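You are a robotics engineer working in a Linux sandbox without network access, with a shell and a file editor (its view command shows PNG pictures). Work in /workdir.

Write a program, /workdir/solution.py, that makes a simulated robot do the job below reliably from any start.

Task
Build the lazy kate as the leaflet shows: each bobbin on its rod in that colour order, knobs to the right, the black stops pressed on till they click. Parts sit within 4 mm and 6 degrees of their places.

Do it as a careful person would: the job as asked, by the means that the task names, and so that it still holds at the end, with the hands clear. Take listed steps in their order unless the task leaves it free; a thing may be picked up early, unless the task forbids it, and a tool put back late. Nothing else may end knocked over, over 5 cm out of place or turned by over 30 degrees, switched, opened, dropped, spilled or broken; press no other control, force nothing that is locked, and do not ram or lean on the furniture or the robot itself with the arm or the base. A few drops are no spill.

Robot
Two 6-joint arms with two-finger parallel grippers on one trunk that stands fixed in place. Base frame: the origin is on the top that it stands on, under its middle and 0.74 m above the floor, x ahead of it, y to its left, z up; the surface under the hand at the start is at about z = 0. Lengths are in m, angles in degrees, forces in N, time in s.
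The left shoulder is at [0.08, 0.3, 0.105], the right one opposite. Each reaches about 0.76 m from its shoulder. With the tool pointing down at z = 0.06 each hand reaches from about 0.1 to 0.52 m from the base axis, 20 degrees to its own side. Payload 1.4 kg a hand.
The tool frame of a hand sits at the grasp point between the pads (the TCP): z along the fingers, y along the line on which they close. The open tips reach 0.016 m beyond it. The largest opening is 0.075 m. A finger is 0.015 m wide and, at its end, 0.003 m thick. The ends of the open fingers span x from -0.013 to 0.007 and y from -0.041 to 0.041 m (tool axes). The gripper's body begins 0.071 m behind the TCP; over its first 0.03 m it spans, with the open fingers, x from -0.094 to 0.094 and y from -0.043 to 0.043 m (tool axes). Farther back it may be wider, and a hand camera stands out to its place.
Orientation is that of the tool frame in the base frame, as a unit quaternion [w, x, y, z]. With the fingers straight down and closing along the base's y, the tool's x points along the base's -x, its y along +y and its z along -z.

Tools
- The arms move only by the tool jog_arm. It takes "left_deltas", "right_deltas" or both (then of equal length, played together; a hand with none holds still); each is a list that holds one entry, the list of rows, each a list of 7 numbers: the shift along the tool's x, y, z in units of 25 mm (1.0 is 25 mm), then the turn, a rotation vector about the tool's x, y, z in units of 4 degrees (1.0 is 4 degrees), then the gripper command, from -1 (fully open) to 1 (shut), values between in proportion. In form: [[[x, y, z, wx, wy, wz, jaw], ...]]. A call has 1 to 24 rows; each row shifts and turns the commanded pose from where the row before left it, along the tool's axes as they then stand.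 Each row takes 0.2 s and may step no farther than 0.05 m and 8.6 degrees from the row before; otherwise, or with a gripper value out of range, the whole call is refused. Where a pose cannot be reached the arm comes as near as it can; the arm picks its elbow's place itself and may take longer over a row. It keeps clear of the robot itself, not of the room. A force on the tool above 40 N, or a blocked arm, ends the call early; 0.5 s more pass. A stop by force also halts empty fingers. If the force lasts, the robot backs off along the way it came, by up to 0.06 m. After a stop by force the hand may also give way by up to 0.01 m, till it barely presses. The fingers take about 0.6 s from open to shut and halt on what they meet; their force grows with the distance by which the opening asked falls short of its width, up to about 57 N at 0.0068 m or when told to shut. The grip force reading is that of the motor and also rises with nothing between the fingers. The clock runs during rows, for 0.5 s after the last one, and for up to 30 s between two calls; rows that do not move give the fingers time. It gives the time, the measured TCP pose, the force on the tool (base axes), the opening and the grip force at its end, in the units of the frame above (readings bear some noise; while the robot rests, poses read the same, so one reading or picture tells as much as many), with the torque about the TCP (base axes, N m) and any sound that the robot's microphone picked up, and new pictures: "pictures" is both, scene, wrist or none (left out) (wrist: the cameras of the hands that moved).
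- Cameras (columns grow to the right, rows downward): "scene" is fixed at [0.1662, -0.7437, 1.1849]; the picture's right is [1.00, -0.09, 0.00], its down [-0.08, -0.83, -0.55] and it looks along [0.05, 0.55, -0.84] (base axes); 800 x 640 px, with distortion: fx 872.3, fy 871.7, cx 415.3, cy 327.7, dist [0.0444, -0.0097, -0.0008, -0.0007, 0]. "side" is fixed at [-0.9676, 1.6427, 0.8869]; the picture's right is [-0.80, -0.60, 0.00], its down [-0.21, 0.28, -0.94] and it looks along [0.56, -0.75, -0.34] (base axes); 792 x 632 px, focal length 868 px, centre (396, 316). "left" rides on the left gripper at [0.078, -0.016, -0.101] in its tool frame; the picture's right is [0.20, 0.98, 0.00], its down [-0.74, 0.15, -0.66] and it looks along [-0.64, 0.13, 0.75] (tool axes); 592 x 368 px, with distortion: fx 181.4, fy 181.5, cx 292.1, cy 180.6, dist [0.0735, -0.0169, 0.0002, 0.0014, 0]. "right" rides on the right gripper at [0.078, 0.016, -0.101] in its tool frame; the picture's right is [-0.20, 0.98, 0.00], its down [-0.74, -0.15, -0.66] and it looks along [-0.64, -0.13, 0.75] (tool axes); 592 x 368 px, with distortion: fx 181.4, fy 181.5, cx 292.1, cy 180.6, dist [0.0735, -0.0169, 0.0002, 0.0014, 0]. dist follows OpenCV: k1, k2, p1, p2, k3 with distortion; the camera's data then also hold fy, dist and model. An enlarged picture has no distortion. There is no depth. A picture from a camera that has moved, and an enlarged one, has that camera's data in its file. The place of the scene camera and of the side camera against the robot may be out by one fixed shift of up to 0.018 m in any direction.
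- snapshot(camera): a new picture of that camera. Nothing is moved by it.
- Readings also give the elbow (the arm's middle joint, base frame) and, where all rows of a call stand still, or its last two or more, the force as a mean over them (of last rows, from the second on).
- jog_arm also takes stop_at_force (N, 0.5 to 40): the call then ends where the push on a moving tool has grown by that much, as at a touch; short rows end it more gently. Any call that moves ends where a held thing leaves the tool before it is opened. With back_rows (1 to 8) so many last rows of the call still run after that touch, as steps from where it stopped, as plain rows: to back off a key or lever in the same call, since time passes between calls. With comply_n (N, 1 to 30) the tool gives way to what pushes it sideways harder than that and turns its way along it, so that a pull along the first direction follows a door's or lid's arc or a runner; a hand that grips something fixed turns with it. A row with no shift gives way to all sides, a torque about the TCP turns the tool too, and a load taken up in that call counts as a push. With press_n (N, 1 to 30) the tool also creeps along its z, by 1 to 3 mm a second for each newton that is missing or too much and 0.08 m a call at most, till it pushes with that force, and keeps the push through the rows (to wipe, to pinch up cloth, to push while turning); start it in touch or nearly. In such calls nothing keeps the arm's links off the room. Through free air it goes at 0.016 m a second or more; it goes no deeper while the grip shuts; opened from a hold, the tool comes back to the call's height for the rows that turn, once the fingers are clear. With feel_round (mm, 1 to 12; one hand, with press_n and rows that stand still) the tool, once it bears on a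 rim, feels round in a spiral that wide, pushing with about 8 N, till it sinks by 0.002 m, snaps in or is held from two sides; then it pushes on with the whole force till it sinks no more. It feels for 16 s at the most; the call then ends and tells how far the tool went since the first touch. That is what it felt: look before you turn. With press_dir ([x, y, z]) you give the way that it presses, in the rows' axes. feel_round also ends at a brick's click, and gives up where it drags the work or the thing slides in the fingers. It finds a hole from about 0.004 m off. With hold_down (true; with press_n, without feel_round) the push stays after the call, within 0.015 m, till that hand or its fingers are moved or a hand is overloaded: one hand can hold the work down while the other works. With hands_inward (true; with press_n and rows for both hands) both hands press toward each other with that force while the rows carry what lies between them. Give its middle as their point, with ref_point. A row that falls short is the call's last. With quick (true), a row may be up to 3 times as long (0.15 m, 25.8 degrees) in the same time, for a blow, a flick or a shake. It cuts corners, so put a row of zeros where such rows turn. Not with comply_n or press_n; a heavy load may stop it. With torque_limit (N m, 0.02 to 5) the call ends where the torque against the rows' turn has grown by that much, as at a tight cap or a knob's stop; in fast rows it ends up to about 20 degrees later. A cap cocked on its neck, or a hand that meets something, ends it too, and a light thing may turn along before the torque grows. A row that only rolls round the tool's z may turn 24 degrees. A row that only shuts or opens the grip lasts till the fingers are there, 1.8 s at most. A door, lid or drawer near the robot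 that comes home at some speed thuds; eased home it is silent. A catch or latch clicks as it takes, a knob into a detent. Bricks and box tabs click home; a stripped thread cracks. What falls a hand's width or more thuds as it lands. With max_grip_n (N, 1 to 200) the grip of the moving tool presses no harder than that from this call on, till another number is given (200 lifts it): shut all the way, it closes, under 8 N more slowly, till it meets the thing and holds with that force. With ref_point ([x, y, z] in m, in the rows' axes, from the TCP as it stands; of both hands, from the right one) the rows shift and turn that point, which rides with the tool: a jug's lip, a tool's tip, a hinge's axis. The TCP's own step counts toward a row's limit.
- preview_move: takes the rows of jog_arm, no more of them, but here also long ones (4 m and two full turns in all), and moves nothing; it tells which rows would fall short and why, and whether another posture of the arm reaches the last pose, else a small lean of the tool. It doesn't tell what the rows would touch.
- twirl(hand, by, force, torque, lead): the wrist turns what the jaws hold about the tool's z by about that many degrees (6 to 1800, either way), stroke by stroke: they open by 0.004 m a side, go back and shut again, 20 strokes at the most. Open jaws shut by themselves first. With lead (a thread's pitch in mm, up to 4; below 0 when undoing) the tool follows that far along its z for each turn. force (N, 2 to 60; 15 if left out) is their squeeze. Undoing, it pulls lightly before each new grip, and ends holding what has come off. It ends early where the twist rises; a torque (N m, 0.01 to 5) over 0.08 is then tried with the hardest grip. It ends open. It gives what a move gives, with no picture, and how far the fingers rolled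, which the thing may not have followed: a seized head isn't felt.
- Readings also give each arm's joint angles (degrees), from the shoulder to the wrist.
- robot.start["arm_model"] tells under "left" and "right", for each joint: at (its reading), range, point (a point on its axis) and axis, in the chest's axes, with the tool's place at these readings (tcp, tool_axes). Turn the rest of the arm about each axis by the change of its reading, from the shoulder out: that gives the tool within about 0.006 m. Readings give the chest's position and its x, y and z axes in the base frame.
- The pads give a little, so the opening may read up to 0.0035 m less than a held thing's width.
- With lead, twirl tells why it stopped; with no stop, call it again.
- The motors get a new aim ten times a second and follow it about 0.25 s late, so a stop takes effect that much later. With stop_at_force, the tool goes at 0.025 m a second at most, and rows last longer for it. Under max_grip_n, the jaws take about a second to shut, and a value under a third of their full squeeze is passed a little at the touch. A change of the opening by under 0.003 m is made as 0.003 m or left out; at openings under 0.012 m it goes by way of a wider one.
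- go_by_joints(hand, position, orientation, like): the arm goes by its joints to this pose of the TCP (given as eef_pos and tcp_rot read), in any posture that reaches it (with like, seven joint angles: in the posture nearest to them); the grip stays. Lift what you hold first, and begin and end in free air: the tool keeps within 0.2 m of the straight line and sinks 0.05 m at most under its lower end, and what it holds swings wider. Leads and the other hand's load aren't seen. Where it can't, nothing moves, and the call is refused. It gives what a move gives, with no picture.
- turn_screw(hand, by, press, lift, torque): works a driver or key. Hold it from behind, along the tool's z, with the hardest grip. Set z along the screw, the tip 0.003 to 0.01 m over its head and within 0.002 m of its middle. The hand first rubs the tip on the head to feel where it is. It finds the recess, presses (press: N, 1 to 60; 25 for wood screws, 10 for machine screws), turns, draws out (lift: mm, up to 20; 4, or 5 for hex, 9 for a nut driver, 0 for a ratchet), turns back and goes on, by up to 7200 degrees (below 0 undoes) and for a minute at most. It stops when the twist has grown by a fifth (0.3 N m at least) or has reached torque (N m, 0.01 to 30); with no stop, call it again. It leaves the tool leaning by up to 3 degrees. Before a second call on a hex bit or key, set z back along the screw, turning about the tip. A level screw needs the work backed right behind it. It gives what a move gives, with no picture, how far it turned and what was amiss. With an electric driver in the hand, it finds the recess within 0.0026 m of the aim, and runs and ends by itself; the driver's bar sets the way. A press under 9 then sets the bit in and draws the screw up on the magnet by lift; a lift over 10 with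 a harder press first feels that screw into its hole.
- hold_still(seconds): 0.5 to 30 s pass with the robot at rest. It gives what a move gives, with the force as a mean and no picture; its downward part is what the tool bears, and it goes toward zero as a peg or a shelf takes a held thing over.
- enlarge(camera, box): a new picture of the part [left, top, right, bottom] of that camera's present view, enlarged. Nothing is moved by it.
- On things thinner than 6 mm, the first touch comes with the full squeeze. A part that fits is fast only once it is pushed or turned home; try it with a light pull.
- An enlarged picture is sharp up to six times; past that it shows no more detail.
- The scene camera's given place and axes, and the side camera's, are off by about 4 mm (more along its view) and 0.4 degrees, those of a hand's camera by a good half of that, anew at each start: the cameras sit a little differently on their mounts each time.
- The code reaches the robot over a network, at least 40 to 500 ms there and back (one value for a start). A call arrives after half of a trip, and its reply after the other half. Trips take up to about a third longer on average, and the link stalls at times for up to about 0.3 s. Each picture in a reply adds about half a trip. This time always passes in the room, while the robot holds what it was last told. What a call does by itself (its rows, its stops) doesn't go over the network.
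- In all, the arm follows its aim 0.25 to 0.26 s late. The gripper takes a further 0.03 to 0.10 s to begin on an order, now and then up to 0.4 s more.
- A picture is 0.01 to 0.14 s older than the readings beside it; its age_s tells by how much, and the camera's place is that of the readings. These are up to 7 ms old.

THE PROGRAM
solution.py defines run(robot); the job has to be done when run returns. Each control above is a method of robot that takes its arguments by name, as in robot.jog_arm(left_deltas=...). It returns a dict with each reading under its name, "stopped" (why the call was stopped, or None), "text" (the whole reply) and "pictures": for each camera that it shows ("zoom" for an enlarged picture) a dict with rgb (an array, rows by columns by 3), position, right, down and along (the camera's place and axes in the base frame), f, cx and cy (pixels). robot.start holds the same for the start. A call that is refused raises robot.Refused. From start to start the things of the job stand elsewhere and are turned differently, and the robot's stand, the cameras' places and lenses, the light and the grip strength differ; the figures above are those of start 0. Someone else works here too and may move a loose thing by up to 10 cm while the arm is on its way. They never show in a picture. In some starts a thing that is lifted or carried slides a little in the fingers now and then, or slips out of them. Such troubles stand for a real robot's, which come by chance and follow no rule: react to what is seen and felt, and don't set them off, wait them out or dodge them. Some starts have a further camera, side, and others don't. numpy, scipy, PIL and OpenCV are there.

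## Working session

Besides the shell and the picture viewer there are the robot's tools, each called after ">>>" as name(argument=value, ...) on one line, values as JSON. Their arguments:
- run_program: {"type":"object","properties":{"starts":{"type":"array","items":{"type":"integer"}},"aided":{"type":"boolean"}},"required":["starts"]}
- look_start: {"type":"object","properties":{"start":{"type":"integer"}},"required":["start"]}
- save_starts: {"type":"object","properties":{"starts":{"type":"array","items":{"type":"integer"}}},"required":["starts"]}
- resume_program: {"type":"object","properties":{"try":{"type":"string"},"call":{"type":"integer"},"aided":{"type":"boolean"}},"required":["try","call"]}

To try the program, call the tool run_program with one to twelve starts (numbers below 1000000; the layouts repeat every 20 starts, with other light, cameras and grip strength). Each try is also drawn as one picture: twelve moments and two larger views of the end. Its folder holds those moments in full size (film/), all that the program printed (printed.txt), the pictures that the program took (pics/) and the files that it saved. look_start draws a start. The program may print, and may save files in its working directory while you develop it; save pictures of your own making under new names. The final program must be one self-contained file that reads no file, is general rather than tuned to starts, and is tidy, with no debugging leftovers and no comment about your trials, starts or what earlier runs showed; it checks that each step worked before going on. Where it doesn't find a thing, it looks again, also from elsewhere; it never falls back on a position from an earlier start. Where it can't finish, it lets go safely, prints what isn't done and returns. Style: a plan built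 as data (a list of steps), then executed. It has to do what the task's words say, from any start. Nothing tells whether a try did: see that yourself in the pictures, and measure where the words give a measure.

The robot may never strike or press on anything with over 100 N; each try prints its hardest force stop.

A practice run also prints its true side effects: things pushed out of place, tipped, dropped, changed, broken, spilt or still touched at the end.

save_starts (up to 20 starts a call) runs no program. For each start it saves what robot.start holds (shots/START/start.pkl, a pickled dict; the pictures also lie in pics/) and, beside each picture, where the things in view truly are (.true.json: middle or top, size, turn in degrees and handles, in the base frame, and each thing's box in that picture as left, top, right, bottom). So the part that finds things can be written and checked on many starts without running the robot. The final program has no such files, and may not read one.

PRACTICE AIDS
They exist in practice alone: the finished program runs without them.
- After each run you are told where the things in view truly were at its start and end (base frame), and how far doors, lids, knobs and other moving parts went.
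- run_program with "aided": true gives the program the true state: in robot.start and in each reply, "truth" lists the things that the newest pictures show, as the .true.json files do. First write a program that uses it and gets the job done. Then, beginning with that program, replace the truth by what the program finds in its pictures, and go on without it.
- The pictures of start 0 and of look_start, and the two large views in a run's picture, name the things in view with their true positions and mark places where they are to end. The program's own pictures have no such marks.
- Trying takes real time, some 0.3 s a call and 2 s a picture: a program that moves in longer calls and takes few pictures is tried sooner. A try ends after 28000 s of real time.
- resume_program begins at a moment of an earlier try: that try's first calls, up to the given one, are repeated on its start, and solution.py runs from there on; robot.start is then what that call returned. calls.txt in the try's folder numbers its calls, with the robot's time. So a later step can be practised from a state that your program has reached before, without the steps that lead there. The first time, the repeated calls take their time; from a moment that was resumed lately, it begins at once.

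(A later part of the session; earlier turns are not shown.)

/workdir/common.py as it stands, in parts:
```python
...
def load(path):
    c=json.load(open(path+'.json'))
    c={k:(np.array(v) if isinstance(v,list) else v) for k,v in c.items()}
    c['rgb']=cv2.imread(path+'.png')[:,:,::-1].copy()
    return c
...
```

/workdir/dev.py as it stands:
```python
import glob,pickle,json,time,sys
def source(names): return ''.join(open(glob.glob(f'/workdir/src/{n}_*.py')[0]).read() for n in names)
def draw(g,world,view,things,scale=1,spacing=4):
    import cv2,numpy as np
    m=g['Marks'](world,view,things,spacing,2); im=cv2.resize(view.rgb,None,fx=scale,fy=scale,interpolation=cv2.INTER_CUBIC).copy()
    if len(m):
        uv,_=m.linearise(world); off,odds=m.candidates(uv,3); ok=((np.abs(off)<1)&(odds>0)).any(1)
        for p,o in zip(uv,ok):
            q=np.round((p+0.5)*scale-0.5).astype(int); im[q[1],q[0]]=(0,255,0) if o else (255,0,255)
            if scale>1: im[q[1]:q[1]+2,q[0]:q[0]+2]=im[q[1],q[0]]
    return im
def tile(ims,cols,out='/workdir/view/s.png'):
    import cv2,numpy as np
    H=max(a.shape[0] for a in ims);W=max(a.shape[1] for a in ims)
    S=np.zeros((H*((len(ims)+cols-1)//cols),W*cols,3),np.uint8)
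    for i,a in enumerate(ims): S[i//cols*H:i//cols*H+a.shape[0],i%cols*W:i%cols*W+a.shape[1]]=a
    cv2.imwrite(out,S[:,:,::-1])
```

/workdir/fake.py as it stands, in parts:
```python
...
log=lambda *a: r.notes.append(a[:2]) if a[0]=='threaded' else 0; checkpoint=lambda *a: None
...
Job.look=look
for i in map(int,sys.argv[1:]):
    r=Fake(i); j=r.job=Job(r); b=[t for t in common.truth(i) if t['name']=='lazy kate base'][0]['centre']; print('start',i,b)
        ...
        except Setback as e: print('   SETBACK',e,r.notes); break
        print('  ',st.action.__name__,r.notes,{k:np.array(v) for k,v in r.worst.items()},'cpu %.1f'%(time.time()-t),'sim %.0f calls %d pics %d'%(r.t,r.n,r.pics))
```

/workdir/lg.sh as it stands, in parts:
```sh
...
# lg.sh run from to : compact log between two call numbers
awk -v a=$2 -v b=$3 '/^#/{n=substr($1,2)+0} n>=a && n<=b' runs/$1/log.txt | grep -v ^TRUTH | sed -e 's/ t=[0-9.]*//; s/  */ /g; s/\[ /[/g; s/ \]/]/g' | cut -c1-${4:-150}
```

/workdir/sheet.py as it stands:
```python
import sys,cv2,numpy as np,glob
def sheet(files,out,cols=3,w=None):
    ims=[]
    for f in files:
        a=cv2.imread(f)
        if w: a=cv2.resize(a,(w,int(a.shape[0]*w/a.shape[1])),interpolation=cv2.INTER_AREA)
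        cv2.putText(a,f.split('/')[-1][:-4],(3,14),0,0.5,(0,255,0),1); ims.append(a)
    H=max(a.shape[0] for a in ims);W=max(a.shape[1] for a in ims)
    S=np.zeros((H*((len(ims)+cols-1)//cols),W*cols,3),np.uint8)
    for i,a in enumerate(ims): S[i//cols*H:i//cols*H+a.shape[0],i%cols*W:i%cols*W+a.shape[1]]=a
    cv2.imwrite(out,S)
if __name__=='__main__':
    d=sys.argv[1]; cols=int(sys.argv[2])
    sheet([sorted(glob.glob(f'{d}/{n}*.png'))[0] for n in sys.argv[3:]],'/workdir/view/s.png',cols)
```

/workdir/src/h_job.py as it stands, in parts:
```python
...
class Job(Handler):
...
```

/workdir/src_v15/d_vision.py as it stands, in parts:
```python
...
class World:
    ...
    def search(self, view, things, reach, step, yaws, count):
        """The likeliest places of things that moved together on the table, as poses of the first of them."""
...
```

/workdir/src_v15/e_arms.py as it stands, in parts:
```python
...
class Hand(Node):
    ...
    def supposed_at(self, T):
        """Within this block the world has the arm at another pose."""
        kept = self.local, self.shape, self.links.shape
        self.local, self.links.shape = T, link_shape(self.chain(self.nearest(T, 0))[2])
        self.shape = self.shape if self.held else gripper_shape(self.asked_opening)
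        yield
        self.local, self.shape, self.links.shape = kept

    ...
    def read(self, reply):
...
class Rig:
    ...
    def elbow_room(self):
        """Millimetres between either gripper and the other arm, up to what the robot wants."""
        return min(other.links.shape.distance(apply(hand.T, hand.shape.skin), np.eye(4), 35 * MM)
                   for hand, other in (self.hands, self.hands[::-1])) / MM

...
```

```bash
cd /workdir; grep -n "MISCHIEF\|SETBACK\|^search\|^approach\|LOST\|REFIT\|checkpoint\|^started\|on tip" runs/016_start0/log.txt | sed -e 's/  */ /g; s/array//g; s/np.float64//g' | cut -c1-220; echo; grep -n "MISCHIEF\|SETBACK\|^search\|^approach\|LOST\|REFIT\|checkpoint\|^started\|^threaded\|^second\|^check" runs/016_start9/log.txt | sed -e 's/  */ /g; s/array//g; s/np.float64//g' | cut -c1-220
```

```text
12:=== checkpoint 12 0 find the kit t=22.3 real=49
13:MISCHIEF belief base [315.4 -2. 17.9]
18:REFIT base [(5, 23), (0, 0)] [(14, 19)] [-0.9 -3.3 0. 0. -0. -2.1]
19:approach right board [(88, 110), (146, 184)]
31:REFIT base [(18, 178), (11, 157)] [(133, 248), (65, 78), (88, 108)] [ 0.1 62.6 -0. -0. -0. -5.2]
34:SETBACK stand the right board in its slot the base has been moved
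80:=== checkpoint 56 1 stand the right board in its slot t=92.5 real=250
83:approach left board [(92, 108), (136, 172)]
132:=== checkpoint 92 2 stand the left board in its slot t=154.0 real=417
135:approach far rod [(48, 53), (141, 155)]
155:started [ 0.1 -47.7 -0.5] [ -0.3 -119.7 1.7 -0.9 0. -0.1] [(116, 151), (71, 94)]
156:=== checkpoint 114 3 start the far rod t=184.1 real=488
157:MISCHIEF belief teal bobbin [327. 161.3 34.4]
160:approach teal bobbin [(98, 112), (186, 215)]
189:=== checkpoint 141 4 thread the teal bobbin t=223.8 real=631
210:=== checkpoint 158 5 push the far rod home t=243.8 real=694
213:approach middle rod [(45, 53), (132, 155)]
226:MISCHIEF moved middle rod [ 264.9 -342.7 31.2]
231:approach middle rod [(9, 50), (16, 151)]
232:search middle rod scene [(([ 449.7, -292. , 19. ]), (-2.474437802532831)), (([ 260.7, -340. , 19. ]), (3.525562197467169))]
236:approach middle rod [(11, 51), (22, 150)]
239:approach middle rod [(55, 57), (135, 166)]
262:started [ 0. -48.4 -0.4] [ -0.6 -120.4 0.6 -0.4 0. -0.2] [(118, 148), (55, 65)]
263:=== checkpoint 205 6 start the middle rod t=338.8 real=881
264:MISCHIEF belief base [315.4 -4.1 18. ]
273:REFIT base [(0, 49), (4, 58)] [(85, 86), (62, 65), (92, 101)] [ 10.8 -36.8 0. -0. 0. 4.6]
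276:SETBACK thread the yellow bobbin the base has been moved
284:approach yellow bobbin [(99, 111), (182, 217)]
294:REFIT middle rod [(0, 0), (32, 68), (0, 0)] [(48, 73)] [ 0.3 0.4 -0.2 0.8 -0.1 -1.2]
321:=== checkpoint 249 7 thread the yellow bobbin t=400.2 real=1119
340:=== checkpoint 266 8 push the middle rod home t=420.5 real=1200
344:approach near rod [(45, 53), (148, 161)]
365:started [ -1. -48.7 0.6] [ -0.6 -120.7 1.7 -0.5 -0. 0.2] [(105, 151), (51, 76)]
366:=== checkpoint 289 9 start the near rod t=450.2 real=1270
369:approach red bobbin [(95, 109), (181, 213)]
401:=== checkpoint 318 10 thread the red bobbin t=494.0 real=1411
420:=== checkpoint 334 11 push the near rod home t=513.4 real=1488
423:approach far stop [(27, 34), (107, 137)]
436:MISCHIEF moved far stop [302.8 220.5 18.8]
440:approach far rod [(33, 38), (96, 118)]
447:approach far stop [(5, 36), (13, 141)]
448:search far stop scene [(([302.2, 392. , 19. ]), (-32.037079893698255)), (([302.2, 215. , 18.5]), (177.9629201063018))]
453:approach far stop [(19, 29), (37, 116)]
509:on tip [-2.2 10.8 -1.6 2.7 0. 0.8] [-0.7 -3.7 -0.2 -0.5 0. -0.5] [(14, 95)]
511:SETBACK press the far stop on the far stop didn't click
549:on tip [0.4 6.5 0.2 1. 0. 0.8] [-0.8 -3.1 -0.2 -0.4 0. -0.3] [(17, 93)]
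558:SETBACK press the far stop on the far stop didn't click
611:on tip [0.3 5.2 1.6 0.4 0. 0.2] [-0.7 -1.8 0.7 0.1 -0. -0.2] [(12, 94)]
620:SETBACK press the far stop on the far stop didn't click
659:on tip [-0.1 5. 1.9 0.1 0. 0. ] [-0.7 -1.3 1.3 -0. -0. 0. ] [(14, 93)]
668:SETBACK press the far stop on the far stop didn't click
719:on tip [-1.3 5. 1.3 0.3 -0. -0.2] [-0. -1. 1.5 -0.1 -0. 0.1] [(15, 94)]
728:SETBACK press the far stop on the far stop didn't click
729:=== checkpoint 461 11 failed t=730.1 real=2235

12:=== checkpoint 12 0 find the kit t=22.6 real=48
15:approach right board [(97, 115), (157, 184)]
26:REFIT right board [(76, 110), (50, 87)] [(101, 113), (48, 83)] [-0.1 -1. 0.4 -1.9 0. 0. ]
54:SETBACK stand the right board in its slot the right board didn't find its slot
69:REFIT right board [(129, 178), (80, 210)] [(164, 180), (95, 211)] [-0.1 0.4 -0.4 0.7 0.2 0. ]
111:check right board [ 0.2 -0.6 -0. 0.3 0. -0. ] [(113, 119), (74, 158)]
116:check right board [ 0.4 -0. 0.1 -0.4 0. -0. ] [(115, 137), (91, 187)]
117:=== checkpoint 57 1 stand the right board in its slot t=105.9 real=303
120:approach left board [(73, 87), (118, 141)]
127:MISCHIEF drop left board [306.7 502.6 63.1]
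140:REFIT left board [(7, 113), (32, 106)] [(52, 94), (72, 134)] [ -0.6 1.3 -28.4 0.7 2.8 0.4]
170:check left board [-0.2 0.2 -0. 0.5 0.1 0. ] [(84, 105), (87, 194)]
175:check left board [-0.2 0.2 -0. 0.3 0. -0. ] [(112, 133), (92, 202)]
176:=== checkpoint 90 2 stand the left board in its slot t=166.6 real=470
179:approach far rod [(45, 50), (145, 160)]
187:MISCHIEF drop far rod [ 316.4 -215.9 73.3]
190:SETBACK start the far rod the far rod slipped from the fingers
191:LOST far rod [ 388. -113.6 68.9] False
197:approach far rod [(3, 46), (7, 154)]
198:search far rod scene [(([ 370.1, -198.3, 19. ]), (23.201826949093096)), (([316.1, -66.3, 19. ]), (-156.7981730509069))]
202:approach far rod [(28, 35), (69, 113)]
257:started [ -0.2 -47.2 2.1] [ -0.9 -119.2 2.2 -0.1 0. -0.3] [(26, 142), (16, 99)]
258:=== checkpoint 128 3 start the far rod t=247.4 real=654
261:approach teal bobbin [(92, 108), (179, 212)]
331:threaded 20 [ 0. 20. -0.8] [ -1. -52. -1.3 0.2 -0. -0.4] [ 1.4 0.7 -0.3 -0. -0. 0.1] [(0, 0), (16, 82), (8, 51)]
333:check teal bobbin [ 1.4 0.7 -0.3 -0. -0. 0.1] [(38, 56), (27, 45), (74, 97)]
336:=== checkpoint 158 4 thread the teal bobbin t=306.4 real=825
366:second hole [-2.2 55.4 -1.3] [(0, 0), (15, 59)]
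378:REFIT far rod [(0, 2), (13, 54)] [(1, 8), (16, 32)] [-0.2 16. -9.1 6.3 0.3 -0.3]
380:check far rod [ -2.6 5.3 -10.1 3.8 -0. -0.6] [(1, 8), (16, 32)]
381:SETBACK push the far rod home the far rod isn't seen in its place
387:approach far rod [(5, 26), (14, 88)]
388:search far rod scene [(([418.7, 41. , 39. ]), (178.9339312632062)), (([367.7, 191. , 19. ]), (-1.0660687367937807))]
390:search far rod right [(([469.7, 41. , 19. ]), (94.9339312632062)), (([451.7, 56. , 39. ]), (94.9339312632062))]
392:search far rod right [(([457.7, -70. , 19. ]), (10.933931263206217)), (([439.7, -85. , 26.8]), (4.933931263206216))]
398:approach far rod [(10, 35), (22, 118)]
402:approach far rod [(8, 36), (17, 123)]
403:SETBACK push the far rod home the far rod isn't to be found within reach
407:approach far rod [(6, 29), (15, 102)]
408:search far rod scene [(([362.3, 196.5, 26.8]), (0.8991109727580419)), (([350.3, 187.5, 39. ]), (0.8991109727580419))]
410:SETBACK push the far rod home stopped in row 21 (right hand): the force on the tool passed its limit at 43 N (the readings are from after the stop) (hand on the other arm); the commanded pose is now the measured one
413:SETBACK push the far rod home the right hand didn't get to its goal
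417:approach far rod [(0, 0), (0, 0)]
425:SETBACK push the far rod home the fingers missed the far rod
426:=== checkpoint 205 4 failed t=480.8 real=1212
```

View /workdir/runs/016_start9/film.png

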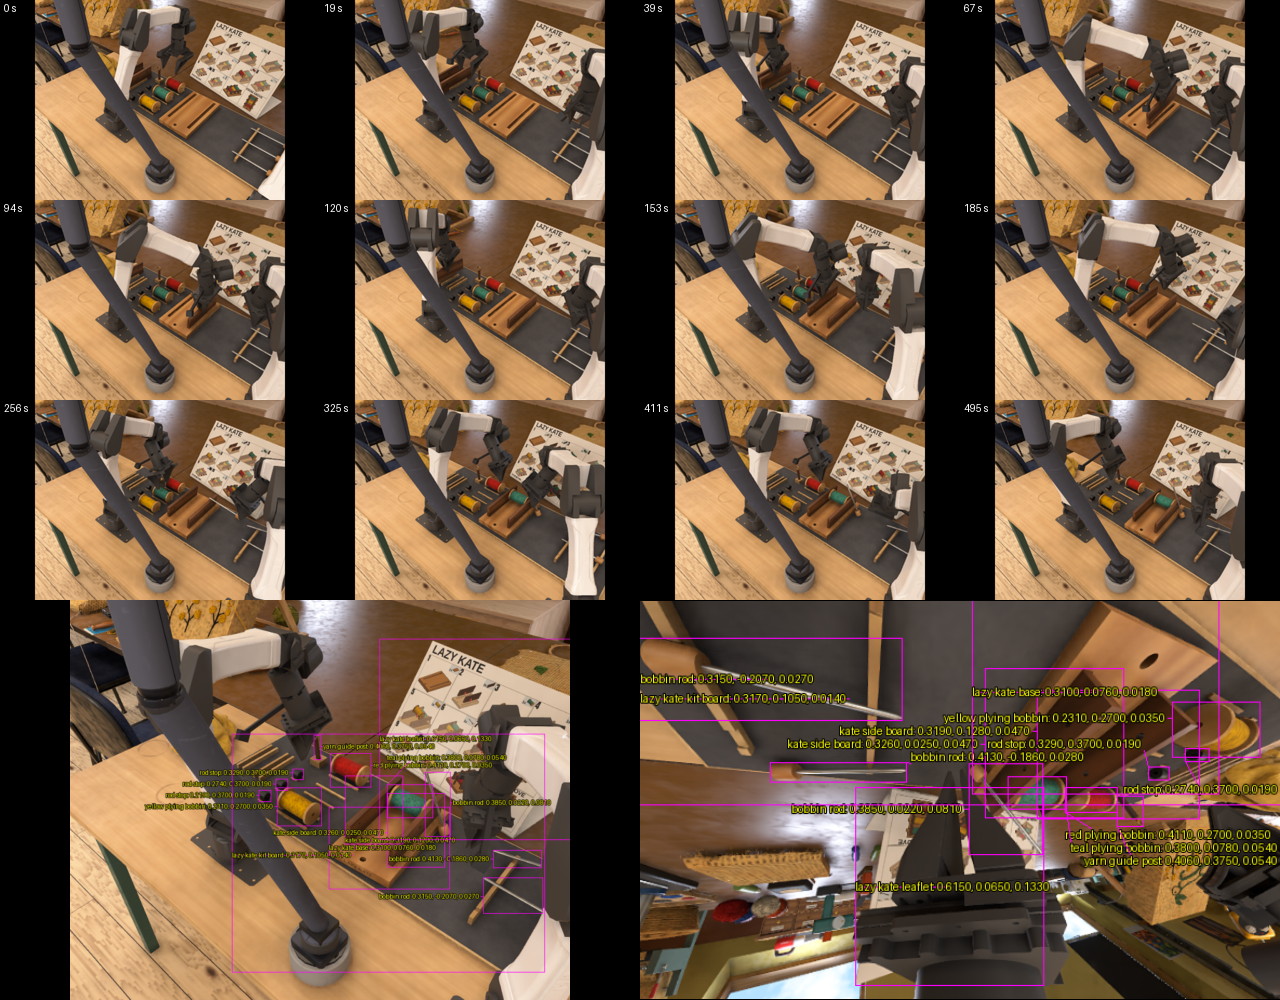

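```bash
cd /workdir && sed -n 187,230p runs/016_start9/log.txt | grep -v ^TRUTH | sed -e 's/ t=[0-9.]*//; s/  */ /g; s/\[ /[/g; s/ \]/]/g' | cut -c1-170; echo; sed -n 445,480p runs/016_start0/log.txt | grep -v ^TRUTH | sed -e 's/ t=[0-9.]*//; s/  */ /g; s/\[ /[/g; s/ \]/]/g' | cut -c1-170; ls runs/016_start9/fit | grep -E "^1[01]" | tr '\n' ' '; ls runs/016_start0/fit | grep -E "^3[67]" | tr '\n' ' '
```

```text
MISCHIEF drop far rod [316.4 -215.9 73.3]
#101 | r2 at [317.1 -224.8 84.6] off [-0.1 0.4 -0.9 0.1 -0. 0.3] F [-1.5 -1.1 -0.3] w 36.2
#102 | r7 at [388. -113.6 68.9] off [-1.7 1.3 -0.5 0.1 0.1 0.3] F [-2.4 -1.1 -1.2] w 0.0
SETBACK start the far rod the far rod slipped from the fingers
LOST far rod [388. -113.6 68.9] False
#103 | r2 at [389.6 -113.5 69.7] off [-0.1 1.4 0.3 0.3 -0.1 0.2] F [-3.8 -1.7 -0.3] w 36.0
#104 | r3 at [388.1 -112.4 60.7] off [0.2 -0.2 0.2 -0.1 0.1 -0.2] F [2. 1. 1.1] w 36.0
#106 fit 0.8s surprise 4.5 bas:77/81,125/136 rigboa:35/49,3/3 farrod:3/46,7/154 nearod:35/40,12/29
#106 fit 0.3s surprise 2.7 farrod:3/42,10/137
approach far rod [(3, 46), (7, 154)]
search far rod scene [(array([370.1, -198.3, 19.]), np.float64(23.201826949093096)), (array([316.1, -66.3, 19.]), np.float64(-156.7981730509069))]
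#108 | r9 at [381.4 -202.5 60.1] off [1.3 -0.2 0.9 -0.2 -0.4 -0.4] F [-1. 0.2 0.1] w 36.0
#110 fit 0.8s surprise 6.4 bas:24/24,21/21 farrod:28/35,69/113
#110 fit 0.3s surprise 1.0 farrod:26/33,78/115
approach far rod [(28, 35), (69, 113)]
#111 | r8 at [380.2 -204.6 36.] off [3.4 1.8 2.6 0.4 -0.8 -0.3] F [0.4 0.2 2.4] w 36.0
#112 | r1 at [380.1 -206. 31.6] off [5.7 1.8 0.9 0.5 -1.6 -0.2] F [1.3 -0.5 2.7] w 36.0
#113 | r1 at [380.2 -205.6 30.7] off [7.9 2.3 -0.7 0.6 -1.9 -0.] F [-0.2 -0.5 0.6] w 36.0
#114 | r1 at [379.9 -205.9 30.8] off [9.9 2.5 -2. 0.6 -2.4 -0.] F [6.1 1.1 0.9] w 36.2
#115 | r1 at [379.8 -206.3 31.7] off [11.9 2.3 -2.5 0.7 -2.8 0.1] F [1.5 0.2 -1.] w 36.2
#116 | r2 at [371.3 -208.6 34.2] off [3.3 0.1 -0.1 0.4 -0.7 0.2] F [0.3 -0.1 0.2] w 20.3
#117 | r4 at [371.9 -209.3 57.4] off [0.8 -0.6 -2.8 -0.1 0.2 -0.] F [0.3 -0.3 -1.6] w 20.3
#118 fit 0.4s surprise 2.9 bas:52/64 farrod:38/115 nearod:8/83
#118 fit 0.2s surprise 1.5 farrod:34/107
#118 fit 0.2s surprise 2.5 farrod:29/135
#118 fit 0.2s surprise 3.3 farrod:25/121
#118 fit 0.2s surprise 2.1 farrod:44/112
#118 fit 0.2s surprise 2.1 farrod:39/113
#118 fit 0.2s surprise 2.0 farrod:38/100
#118 fit 0.1s surprise 0.5 farrod:20/93
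#118 fit 0.1s surprise 1.2 farrod:35/116
#118 fit 0.2s surprise 3.6 farrod:33/122
#119 | r10 at [384.3 -114.8 66.3] off [1.1 -1.2 -2.2 -0.7 0.1 -0.1] F [3.6 1.1 0.3] w 20.3
#121 fit 0.8s surprise 2.1 bas:52/52,64/69 rigboa:72/75,32/43 lefboa:43/63,3/3 farrod:24/77,10/40 nearod:1/17,3/40
#121 fit 0.1s surprise 2.8 farrod:65/82,4/45
#121 fit 0.1s surprise 2.1 farrod:31/84,9/48
#121 fit 0.1s surprise 1.3 farrod:36/85,10/43
#121 fit 0.1s surprise 1.7 farrod:65/82,5/45
#121 fit 0.1s surprise 3.2 farrod:38/82,9/38
#121 fit 0.1s surprise 1.1 farrod:14/77,11/32
#121 fit 0.1s surprise 0.8 farrod:17/70,5/28

#358 fit 0.9s surprise 2.8 bas:51/58,16/16 lefboa:19/27 farsto:5/36,13/141 midsto:27/38,48/69
#358 fit 0.3s surprise 4.0 farsto:10/32,11/128
approach far stop [(5, 36), (13, 141)]
search far stop scene [(array([302.2, 392. , 19.]), np.float64(-32.037079893698255)), (array([302.2, 215. , 18.5]), np.float64(177.9629201063018))]
#360 | l24 at [258.7 219.1 73.8] off [-0.1 -2. 2.4 0.1 0. -0.3] F [0.6 0.9 -0.8] w 37.2
#361 | l15 at [301.8 201.7 62.4] off [-0.6 -1.9 3.5 -0.2 0.1 -0.2] F [-0.1 1.6 0.5] w 37.2
#363 fit 1.0s surprise 4.4 farsto:19/29,37/116
#363 fit 0.2s surprise 0.6 farsto:20/27,36/112
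approach far stop [(19, 29), (37, 116)]
#364 | l7 at [305.1 207.4 33.7] off [1.8 -0.4 4.3 -1.2 -0.6 -4.] F [-0.4 -0.1 0.8] w 37.2
#365 | l2 at [306.1 210.6 31.8] off [4.5 2. 7. -2.2 -0.9 -6.8] F [0.3 -0.5 1.5] w 37.2
#366 | l2 at [306.7 212.6 30.6] off [7.2 6.1 9. -2.9 -0.8 -9.1] F [-0.2 0.3 1.5] w 37.2
#367 | l2 at [306.7 213.5 30.3] off [9.6 10.9 11. -3.8 -0.8 -11.4] F [-0.3 -0.8 1.3] w 37.2
#368 | l2 at [307.1 215.2 29.1] off [0. 0. 0. 0. 0. 0.] F [0.9 0.1 0.9] w 37.2 <left hand out of reach, approached as far as the arm can: row 1 (row 1: joint 6 at its end
#369 | l2 at [307.3 214.7 28.9] off [0. 0. 0. 0. 0. 0.] F [-2.9 1.3 -0.5] w 37.2 <left hand out of reach, approached as far as the arm can: row 1 (row 1: joint 6 at its e
#370 | l2 at [307. 215. 29.] off [-0.3 0.3 0.1 0.1 0.1 0.] F [-2.6 2.3 -0.4] w 23.8
#371 | l4 at [307.2 215.4 53.7] off [0.3 0.4 -1.2 -0. -0.1 0.3] F [-0.6 -0.7 -1.6] w 23.8
#372 fit 0.5s surprise 1.6 farsto:19/92
#372 fit 0.1s surprise 0.2 farsto:28/93
#372 fit 0.1s surprise 0.6 farsto:18/73
#372 fit 0.1s surprise 0.8 farsto:28/86
#372 fit 0.1s surprise 0.7 farsto:24/91
#372 fit 0.1s surprise 1.2 farsto:27/93
#372 fit 0.1s surprise 1.6 farsto:31/95
#372 fit 0.1s surprise 1.4 farsto:29/96
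#372 fit 0.1s surprise 1.8 farsto:23/92
#372 fit 0.1s surprise 3.2 farsto:20/86
#373 | l24 at [341.6 143. 73.9] off [-0.2 1.3 0.9 0. -0.2 0.5] F [1.2 0.5 1.1] w 23.8
#374 | l9 at [394.4 100.7 71.1] off [-0.3 1.6 1. 0. -0.2 0.3] F [-4.2 1.9 -1.] w 23.6
#376 fit 1.0s surprise 4.0 bas:119/142,180/192 rigboa:13/20,35/45 lefboa:69/80,71/99 teabob:21/25,72/79 yelbob:10/16,38/49 redbob:28/37,18/19 farsto:11/31,12/94
#376 fit 0.2s surprise 1.2 farsto:8/30,19/92
#376 fit 0.2s surprise 1.1 farsto:9/27,16/80
#376 fit 0.2s surprise 0.7 farsto:5/25,15/75
#376 fit 0.2s surprise 1.0 farsto:8/28,15/84
#376 fit 0.2s surprise 1.3 farsto:7/29,16/91
#376 fit 0.2s surprise 1.9 farsto:11/30,13/90
106_0right.png 106_0right_r.png 106_1right.png 106_1right_r.png 110_0right.png 110_0right_r.png 110_1right.png 110_1right_r.png 118_0right.png 118_0right_r.png 363_0left.png 363_0left_r.png 363_1left.png 363_1left_r.png 372_0left.png 372_0left_r.png 376_0left.png 376_0left_r.png 376_1left.png 376_1left_r.png 378_0left.png 378_0left_r.png 
```

```bash
cd /workdir && python3 - <<'E'
from sheet import sheet
a='/workdir/runs/016_start9/fit/'; b='/workdir/runs/016_start0/fit/'
sheet([a+'110_1right.png',a+'118_0right.png',a+'121_0left.png',b+'363_0left.png',b+'363_1left.png',b+'372_0left.png'],'/workdir/view/s.png',3)
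E
```

```text
(no output)
```

View /workdir/view/s.png

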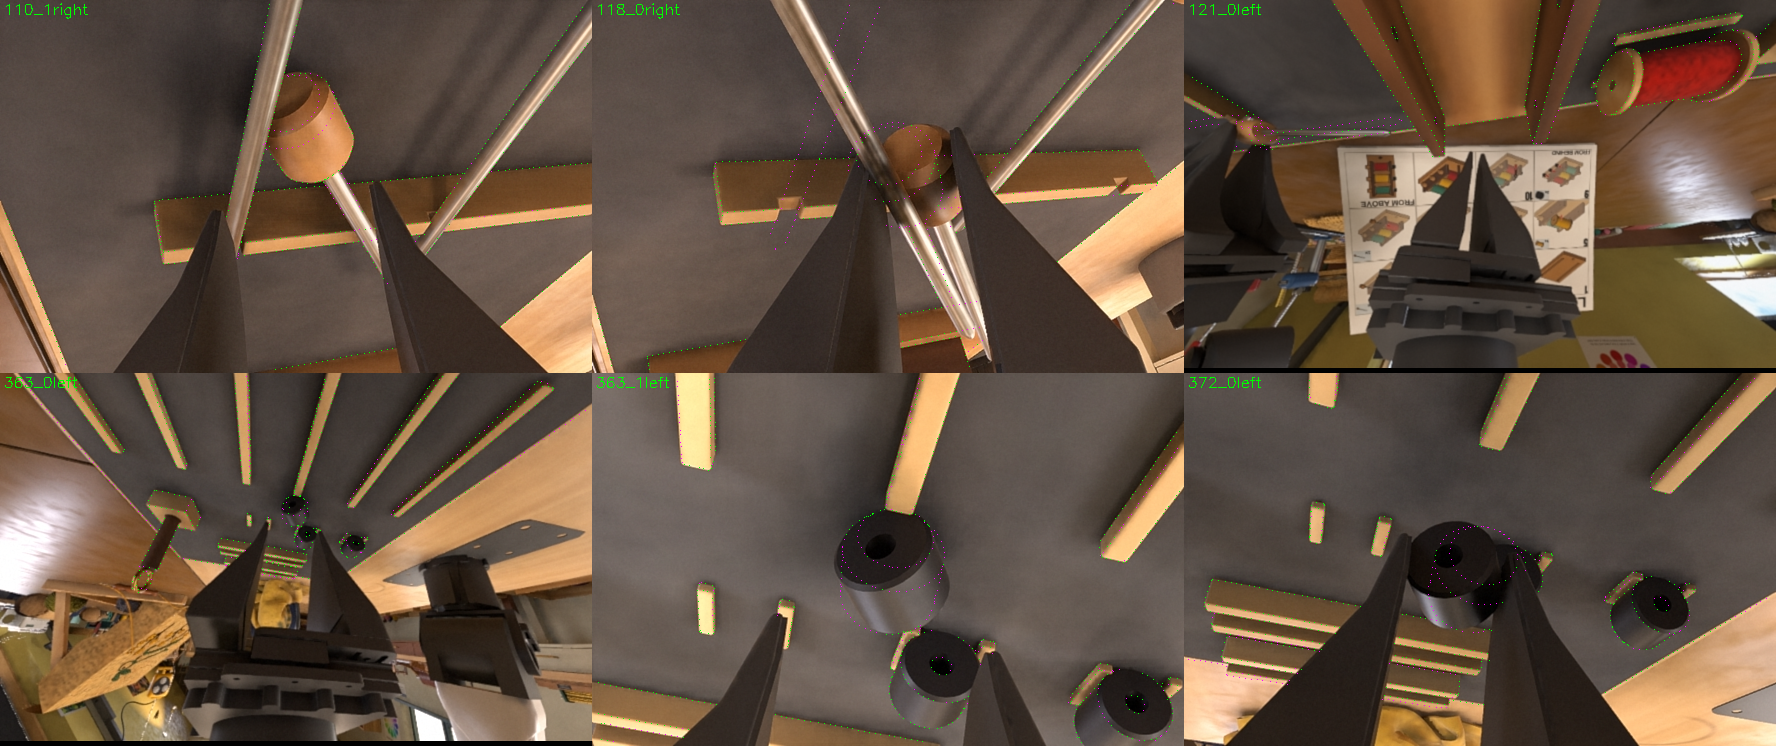

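```bash
cd /workdir && export OMP_NUM_THREADS=1 OPENBLAS_NUM_THREADS=1 && python3 - <<'E'
import re,glob,pickle,numpy as np,collections,os,sys
D=collections.defaultdict(list)
for d in sorted(glob.glob('runs/015_*')):
    fits=collections.defaultdict(list)
    for l in open(d+'/log.txt'):
        m=re.match(r'#(\d+) fit',l)
        if m: fits[int(m.group(1))].append(l)
    for f in sorted(glob.glob(d+'/looks/*.pkl')):
        st=pickle.load(open(f,'rb')); n=int(f[-7:-4])
        for c,o,held,mount in st['hands']:
            if held is None: continue
            name=st['nodes'][held][0]; key=''.join(w[:3] for w in name.split()); best=[]
            for l in fits[n]:
                m=re.search(' '+key+r':([\d/,]+)',l)
                if m:
                    c=[tuple(map(int,p.split('/'))) for p in m.group(1).split(',')]
                    least=max([15]+[.25*t for _,t in c]); s=[a/b for a,b in c if b>=least]
                    if s: best.append((max(s),c))
            if best: D[name.split()[-1]].append((round(max(best)[0],2),d[14:],n,max(best)[1]))
for k,v in D.items(): v.sort(); print(k,len(v)); [print('   ',r) for r in v[:5]]
E
cat > t9.py <<'E'
import sys
src=open('fake.py').read().replace("for i in map(int","""_route=Job.route
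def route(self,hand,goal):
    path=_route(self,hand,goal); rooms=[]
    for T in path[::2]+[goal]:
        with hand.supposed_at(T): rooms.append(self.elbow_room())
    R.append((round(min(rooms)),round(rooms[-1]),hand.name,st.label)); return path
Job.route=route; R=[]
for i in map(int""").replace("print('  ',st.action","0 and print('  ',st.action")+"\n    print(sorted(R)[:6]); R.clear()\n"
exec(src)
E
python3 t9.py 0 9 1 10 14 13 2>&1 | cut -c1-400
```

```text
board 132
    (0.69, '34', 66, [(104, 151)])
    (0.75, '102', 53, [(111, 148)])
    (0.76, '74', 89, [(113, 149), (129, 208)])
    (0.77, '104', 64, [(108, 141), (124, 198)])
    (0.77, '61', 52, [(114, 149)])
rod 417
    (0.67, '103', 156, [(3, 6), (22, 33)])
    (0.67, '103', 223, [(3, 6), (22, 33)])
    (0.67, '34', 309, [(18, 27)])
    (0.68, '34', 162, [(0, 8), (19, 28)])
    (0.7, '102', 255, [(57, 81), (6, 6)])
bobbin 163
    (0.58, '34', 271, [(76, 132)])
    (0.59, '106', 265, [(35, 59)])
    (0.6, '108', 185, [(33, 55)])
    (0.63, '102', 198, [(36, 57)])
    (0.64, '104', 201, [(71, 113), (93, 146)])
stop 139
    (0.57, '34', 338, [(51, 90)])
    (0.59, '102', 352, [(58, 99)])
    (0.61, '106', 387, [(60, 99)])
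    (0.62, '102', 394, [(56, 90)])
    (0.66, '34', 413, [(61, 93)])
post 58
    (0.56, '34', 443, [(47, 84), (47, 96)])
    (0.57, '109', 509, [(58, 111), (31, 54)])
    (0.58, '109', 498, [(57, 98)])
    (0.58, '109', 505, [(65, 114), (33, 57)])
    (0.58, '109', 519, [(52, 89), (11, 33)])
start 0 [0.315, 0.005, 0.018]
[(35, 35, 'left', 'find the kit'), (35, 35, 'left', 'find the kit'), (35, 35, 'left', 'look the kate over'), (35, 35, 'left', 'plant the guide post'), (35, 35, 'left', 'plant the guide post'), (35, 35, 'left', 'press the far stop on')]
start 9 [0.315, 0.105, 0.018]
[(35, 35, 'left', 'find the kit'), (35, 35, 'left', 'find the kit'), (35, 35, 'left', 'look the kate over'), (35, 35, 'left', 'plant the guide post'), (35, 35, 'left', 'plant the guide post'), (35, 35, 'left', 'press the far stop on')]
start 1 [0.265, -0.045, 0.018]
[(35, 35, 'left', 'find the kit'), (35, 35, 'left', 'find the kit'), (35, 35, 'left', 'look the kate over'), (35, 35, 'left', 'plant the guide post'), (35, 35, 'left', 'plant the guide post'), (35, 35, 'left', 'press the far stop on')]
start 10 [0.315, -0.045, 0.018]
[(35, 35, 'left', 'find the kit'), (35, 35, 'left', 'find the kit'), (35, 35, 'left', 'look the kate over'), (35, 35, 'left', 'plant the guide post'), (35, 35, 'left', 'plant the guide post'), (35, 35, 'left', 'press the far stop on')]
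start 14 [0.315, -0.095, 0.018]
[(35, 35, 'left', 'find the kit'), (35, 35, 'left', 'find the kit'), (35, 35, 'left', 'look the kate over'), (35, 35, 'left', 'plant the guide post'), (35, 35, 'left', 'plant the guide post'), (35, 35, 'left', 'press the far stop on')]
start 13 [0.315, 0.055, 0.018]
[(35, 35, 'left', 'find the kit'), (35, 35, 'left', 'find the kit'), (35, 35, 'left', 'look the kate over'), (35, 35, 'left', 'plant the guide post'), (35, 35, 'left', 'plant the guide post'), (35, 35, 'left', 'press the far stop on')]
```

```bash
cd /workdir && sed -n 15,116p runs/016_start9/log.txt | grep -v ^TRUTH | sed -e 's/ t=[0-9.]*//; s/  */ /g; s/\[ /[/g; s/ \]/]/g' | awk '!/fit [0-9.]*s surprise [0-9.]* rigboa:[0-9/,]*$/' | cut -c1-150; sed -n 15,42p runs/015_start74/log.txt | sed -e 's/ t=[0-9.]*//; s/  */ /g; s/\[ /[/g; s/ \]/]/g' | cut -c1-150
```

```text
approach right board [(97, 115), (157, 184)]
#16 | l7 at [297.3 444.2 57.7] off [-0.3 0.3 0.6 0. 0.2 0.2] F [-1.3 -0.5 0.4] w 25.7
#17 | l1 at [297.6 444.4 57.2] off [-0.2 0.7 0.9 0.1 0.3 0.3] F [0.6 -1.1 1.5] w 25.7
#18 | l2 at [297.3 444.4 56.9] off [-0.5 0.7 0.6 0.1 0.2 0.1] F [1.4 0.4 2.4] w 11.8
#19 | l4 at [297.3 444. 80.7] off [-0. -0.4 -2.2 -0.1 0.3 -0.] F [0.8 -0.2 -2.3] w 11.8
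#21 | r11 at [328.6 -147.9 112.3] off [-0.4 -1.6 -0.5 -0.4 0.2 -0.3] F [3.9 3.5 2.2] w 5.0
#22 | l24 at [305.1 62.5 126.2] off [-1.7 1.7 -1.3 0.3 0.6 -0.3] F [0.3 -1.4 1.3] w 11.8
#23 | l1 at [305.3 62.9 107.4] off [-1.5 2.1 -0.2 0.3 0.6 -0.1] F [1.4 -1.5 0.6] w 11.8
#25 fit 1.0s surprise 3.7 bas:163/195,94/156 rigboa:76/110,50/87
REFIT right board [(76, 110), (50, 87)] [(101, 113), (48, 83)] [-0.1 -1. 0.4 -1.9 0. 0.]
#26 | l3 at [305.9 62.4 91.2] off [-1.4 1.6 -0.7 -0.3 0.7 -0.3] F [-0.3 0.6 1.2] w 11.8
#28 fit 0.3s surprise 7.3 bas:211/250,245/355 rigboa:141/172,71/210 midsto:13/20
#29 | l1 at [307.1 61.8 91.1] off [-1.4 0.8 -1.4 0.1 0.5 -0.3] F [-1.8 3.3 -1.] w 11.8
#30 | l1 at [308.4 60.9 91.9] off [-0.1 0.1 -0.9 0.2 0.5 -0.4] F [-1.9 2.7 -1.7] w 11.8
#31 | l1 at [307.6 60.7 91.7] off [-0.2 -0.4 -0.9 0.2 0.4 -0.5] F [1.3 0.3 -0.1] w 11.8
line up right board [2.4 0.7] [0.7 0.2] [(141, 172), (71, 210)]
#32 | l18 at [309.2 58.5 79.7] off [0.7 -0.8 1.7 -0.2 -0.2 -0.7] F [-0.7 3.8 2.4] w 11.8
#34 fit 1.0s surprise 5.7 bas:184/266,275/293 rigboa:154/170,93/224
dipped 0.8113746454713517 [1.1 -0.2 15.2 -0.6 -2.3 -0.1]
SETBACK stand the right board in its slot the right board didn't find its slot
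#35 | l5 at [304.7 62.5 105.] off [-1.8 1.6 -1.9 0.5 0.8 0.1] F [2.7 -2. -0.3] w 11.8
#37 fit 0.3s surprise 4.1 bas:152/192,90/156 rigboa:101/116,40/84
#38 | l3 at [305.9 62.3 91.7] off [-0.8 1. 0. 0.1 0.6 -0.] F [-0.3 0.4 0.8] w 11.8
#40 fit 0.4s surprise 4.4 bas:210/248,240/353 rigboa:129/178,80/210
REFIT right board [(129, 178), (80, 210)] [(164, 180), (95, 211)] [-0.1 0.4 -0.4 0.7 0.2 0.]
#41 | l1 at [305.5 61. 90.5] off [-1.8 0.7 -1.7 0.6 0.8 0.1] F [1.2 -2.7 0.] w 11.8
#42 | l1 at [307.1 61.2 90.6] off [-0.9 0.9 -2.2 0.4 0.5 0.3] F [1.9 -2.7 0.3] w 11.8
#43 | l1 at [306.9 61. 90.7] off [-1. 0.8 -2.8 0.5 0.6 0.4] F [2.5 -2.7 0.5] w 11.8
#44 | l1 at [307.3 61.8 91.9] off [-0.6 1.5 -2.2 0.3 0.4 0.2] F [1.8 -2.7 0.4] w 11.8
line up right board [3.1 1.3] [1. 0.2] [(164, 180), (95, 211)]
#45 | l18 at [307.8 56.4 79.8] off [-0.9 -0.5 -0.1 -0.1 0.3 -0.1] F [-1.3 1.6 -0.8] w 11.8
#47 fit 1.1s surprise 2.8 bas:168/256,285/307 rigboa:143/150,110/205
dipped 6.688966188556215 [0.8 -0.8 15.7 0.4 -6. -0.1]
#48 | l24 at [308.4 57.2 65.7] off [4.6 -2.4 1.1 -0.3 -1. 0.1] F [1.7 -1.8 4.1] w 11.8
#49 | l3 at [308.6 57.6 64.5] off [1.7 -1.1 2.9 -0.1 -0.4 -0.1] F [1.1 -2.4 10.7] w 11.8
#50 | l5 at [308.4 57.8 63.6] off [8.3 -6.3 7. -1.4 -2.2 0.] F [-2.5 3. 13.7] w 11.8
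#51 | l3 at [309.5 57.8 64.8] off [1.2 -0. 1.3 -0. -0.2 0.2] F [1.3 -2.4 7.2] w 11.8
swung 2 [0.2 -0.3 -0.3 0.2 0.2 0.1]
#53 fit 1.2s surprise 2.2 bas:132/252,265/287 rigboa:113/119,74/158 yelbob:76/110
check right board [0.2 -0.6 -0. 0.3 0. -0.] [(113, 119), (74, 158)]
#54 | l2 at [309.3 57.2 63.1] off [1. -0. -1.1 0.2 0. 0.2] F [-1.7 1.4 -0.8] w 23.8
#55 | l5 at [311. 56.3 106.2] off [1.5 -0.9 -1. 0. -0. 0.1] F [2.5 -2.3 0.5] w 23.8
#57 fit 1.4s surprise 3.8 bas:274/320,275/288 rigboa:115/137,91/187 redbob:88/109,20/32
check right board [0.4 -0. 0.1 -0.4 0. -0.] [(115, 137), (91, 187)]
approach right board [(109, 111), (175, 193)]
#16 | l7 at [287.9 235. 56.5] off [-2. 1.3 0.2 0.4 0.2 -0.] F [0.8 -1. 1.6] w 25.8
#17 | l1 at [288.9 234.7 56.5] off [-2. 1.6 0.8 0.6 0.3 -0.1] F [-0.4 -0.4 0.] w 25.8
#18 | l1 at [289.9 234.8 55.8] off [-1.5 2.1 0.6 0.4 0.3 0.1] F [0. -0.7 0.7] w 25.8
#19 | l2 at [289.4 233.9 55.6] off [-2. 1.2 0.4 0.3 0.1 0.1] F [2.9 0.3 1.4] w 11.7
#20 | l4 at [287. 234.8 79.9] off [-2.5 1. -1.7 0.1 0.6 -0.1] F [-0.4 -0.4 -2.7] w 11.7
#21 fit 0.9s surprise 1.2 rigboa:142/171
#22 | r10 at [328.8 -334.3 113.1] off [-0.7 -1.4 0.2 -0.2 0.3 -0.4] F [1.4 -0.4 1.9] w 4.4
#23 | l23 at [288.9 -149.5 101.5] off [-3.5 1.1 -2.7 0.6 1. -0.4] F [0.3 -4.4 0.8] w 11.7
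#25 fit 1.6s surprise 4.1 bas:106/187,101/167 rigboa:101/118,71/92
#26 | l3 at [288.7 -147.7 86.5] off [-3.5 2.3 -2.8 0.7 0.7 -0.5] F [2.5 -6.7 0.] w 11.7
#28 fit 0.6s surprise 4.8 bas:143/242,267/348 rigboa:161/191,184/251 midsto:15/25
#28 fit 0.8s surprise 0.6 rigboa:160/192,184/251
#29 | l2 at [291.5 -150.2 90.7] off [-3.7 1.4 -1.2 0.4 0.8 -0.5] F [-0.3 4.4 -2.2] w 11.7
#30 | l1 at [291.6 -149.8 90.1] off [-4. 1.7 -1.1 0.5 0.6 -0.5] F [-1.3 5.8 -2.2] w 11.7
line up right board [6.1 1.1] [0.7 0.2] [(161, 191), (184, 251)]
#32 fit 0.6s surprise 4.8 bas:109/196,261/363 rigboa:185/195,182/228 midsto:18/26
#33 | l1 at [291.7 -149.7 90.7] off [-4. 1.6 -0.8 0.3 0.5 -0.5] F [1.9 -2.8 0.4] w 11.7
#34 | l1 at [291.8 -149.6 90.6] off [-4.1 1.9 -0.4 0.2 0.4 -0.5] F [0.7 -1. 0.7] w 11.7
line up right board [1.6 0.2] [0.9 0.2] [(185, 195), (182, 228)]
#35 | l18 at [295.3 -154.8 78.9] off [-1.9 -0.1 2.7 -0. 0.4 -0.7] F [-2.2 7.4 2.7] w 11.7
#37 fit 1.3s surprise 5.2 bas:156/242,246/283 rigboa:143/178,142/230 redbob:74/91,29/44
#37 fit 0.7s surprise 0.6 rigboa:147/189,152/236
dipped 0.3147062911125893 [3.3 -2.3 16.4 -1.1 -2.7 -0.2]
SETBACK stand the right board in its slot the right board didn't find its slot
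#38 | l7 at [288.3 -149.1 100.9] off [-3.1 1.5 -3.7 0.8 1. -0.3] F [-0.1 1.8 -2.4] w 11.7
#40 fit 0.7s surprise 4.2 bas:101/183,101/168 rigboa:95/116,68/90
#41 | l3 at [288.6 -147.7 85.7] off [-3.2 2.1 -3.8 0.8 0.8 -0.3] F [0. -0.1 -0.7] w 11.7
```

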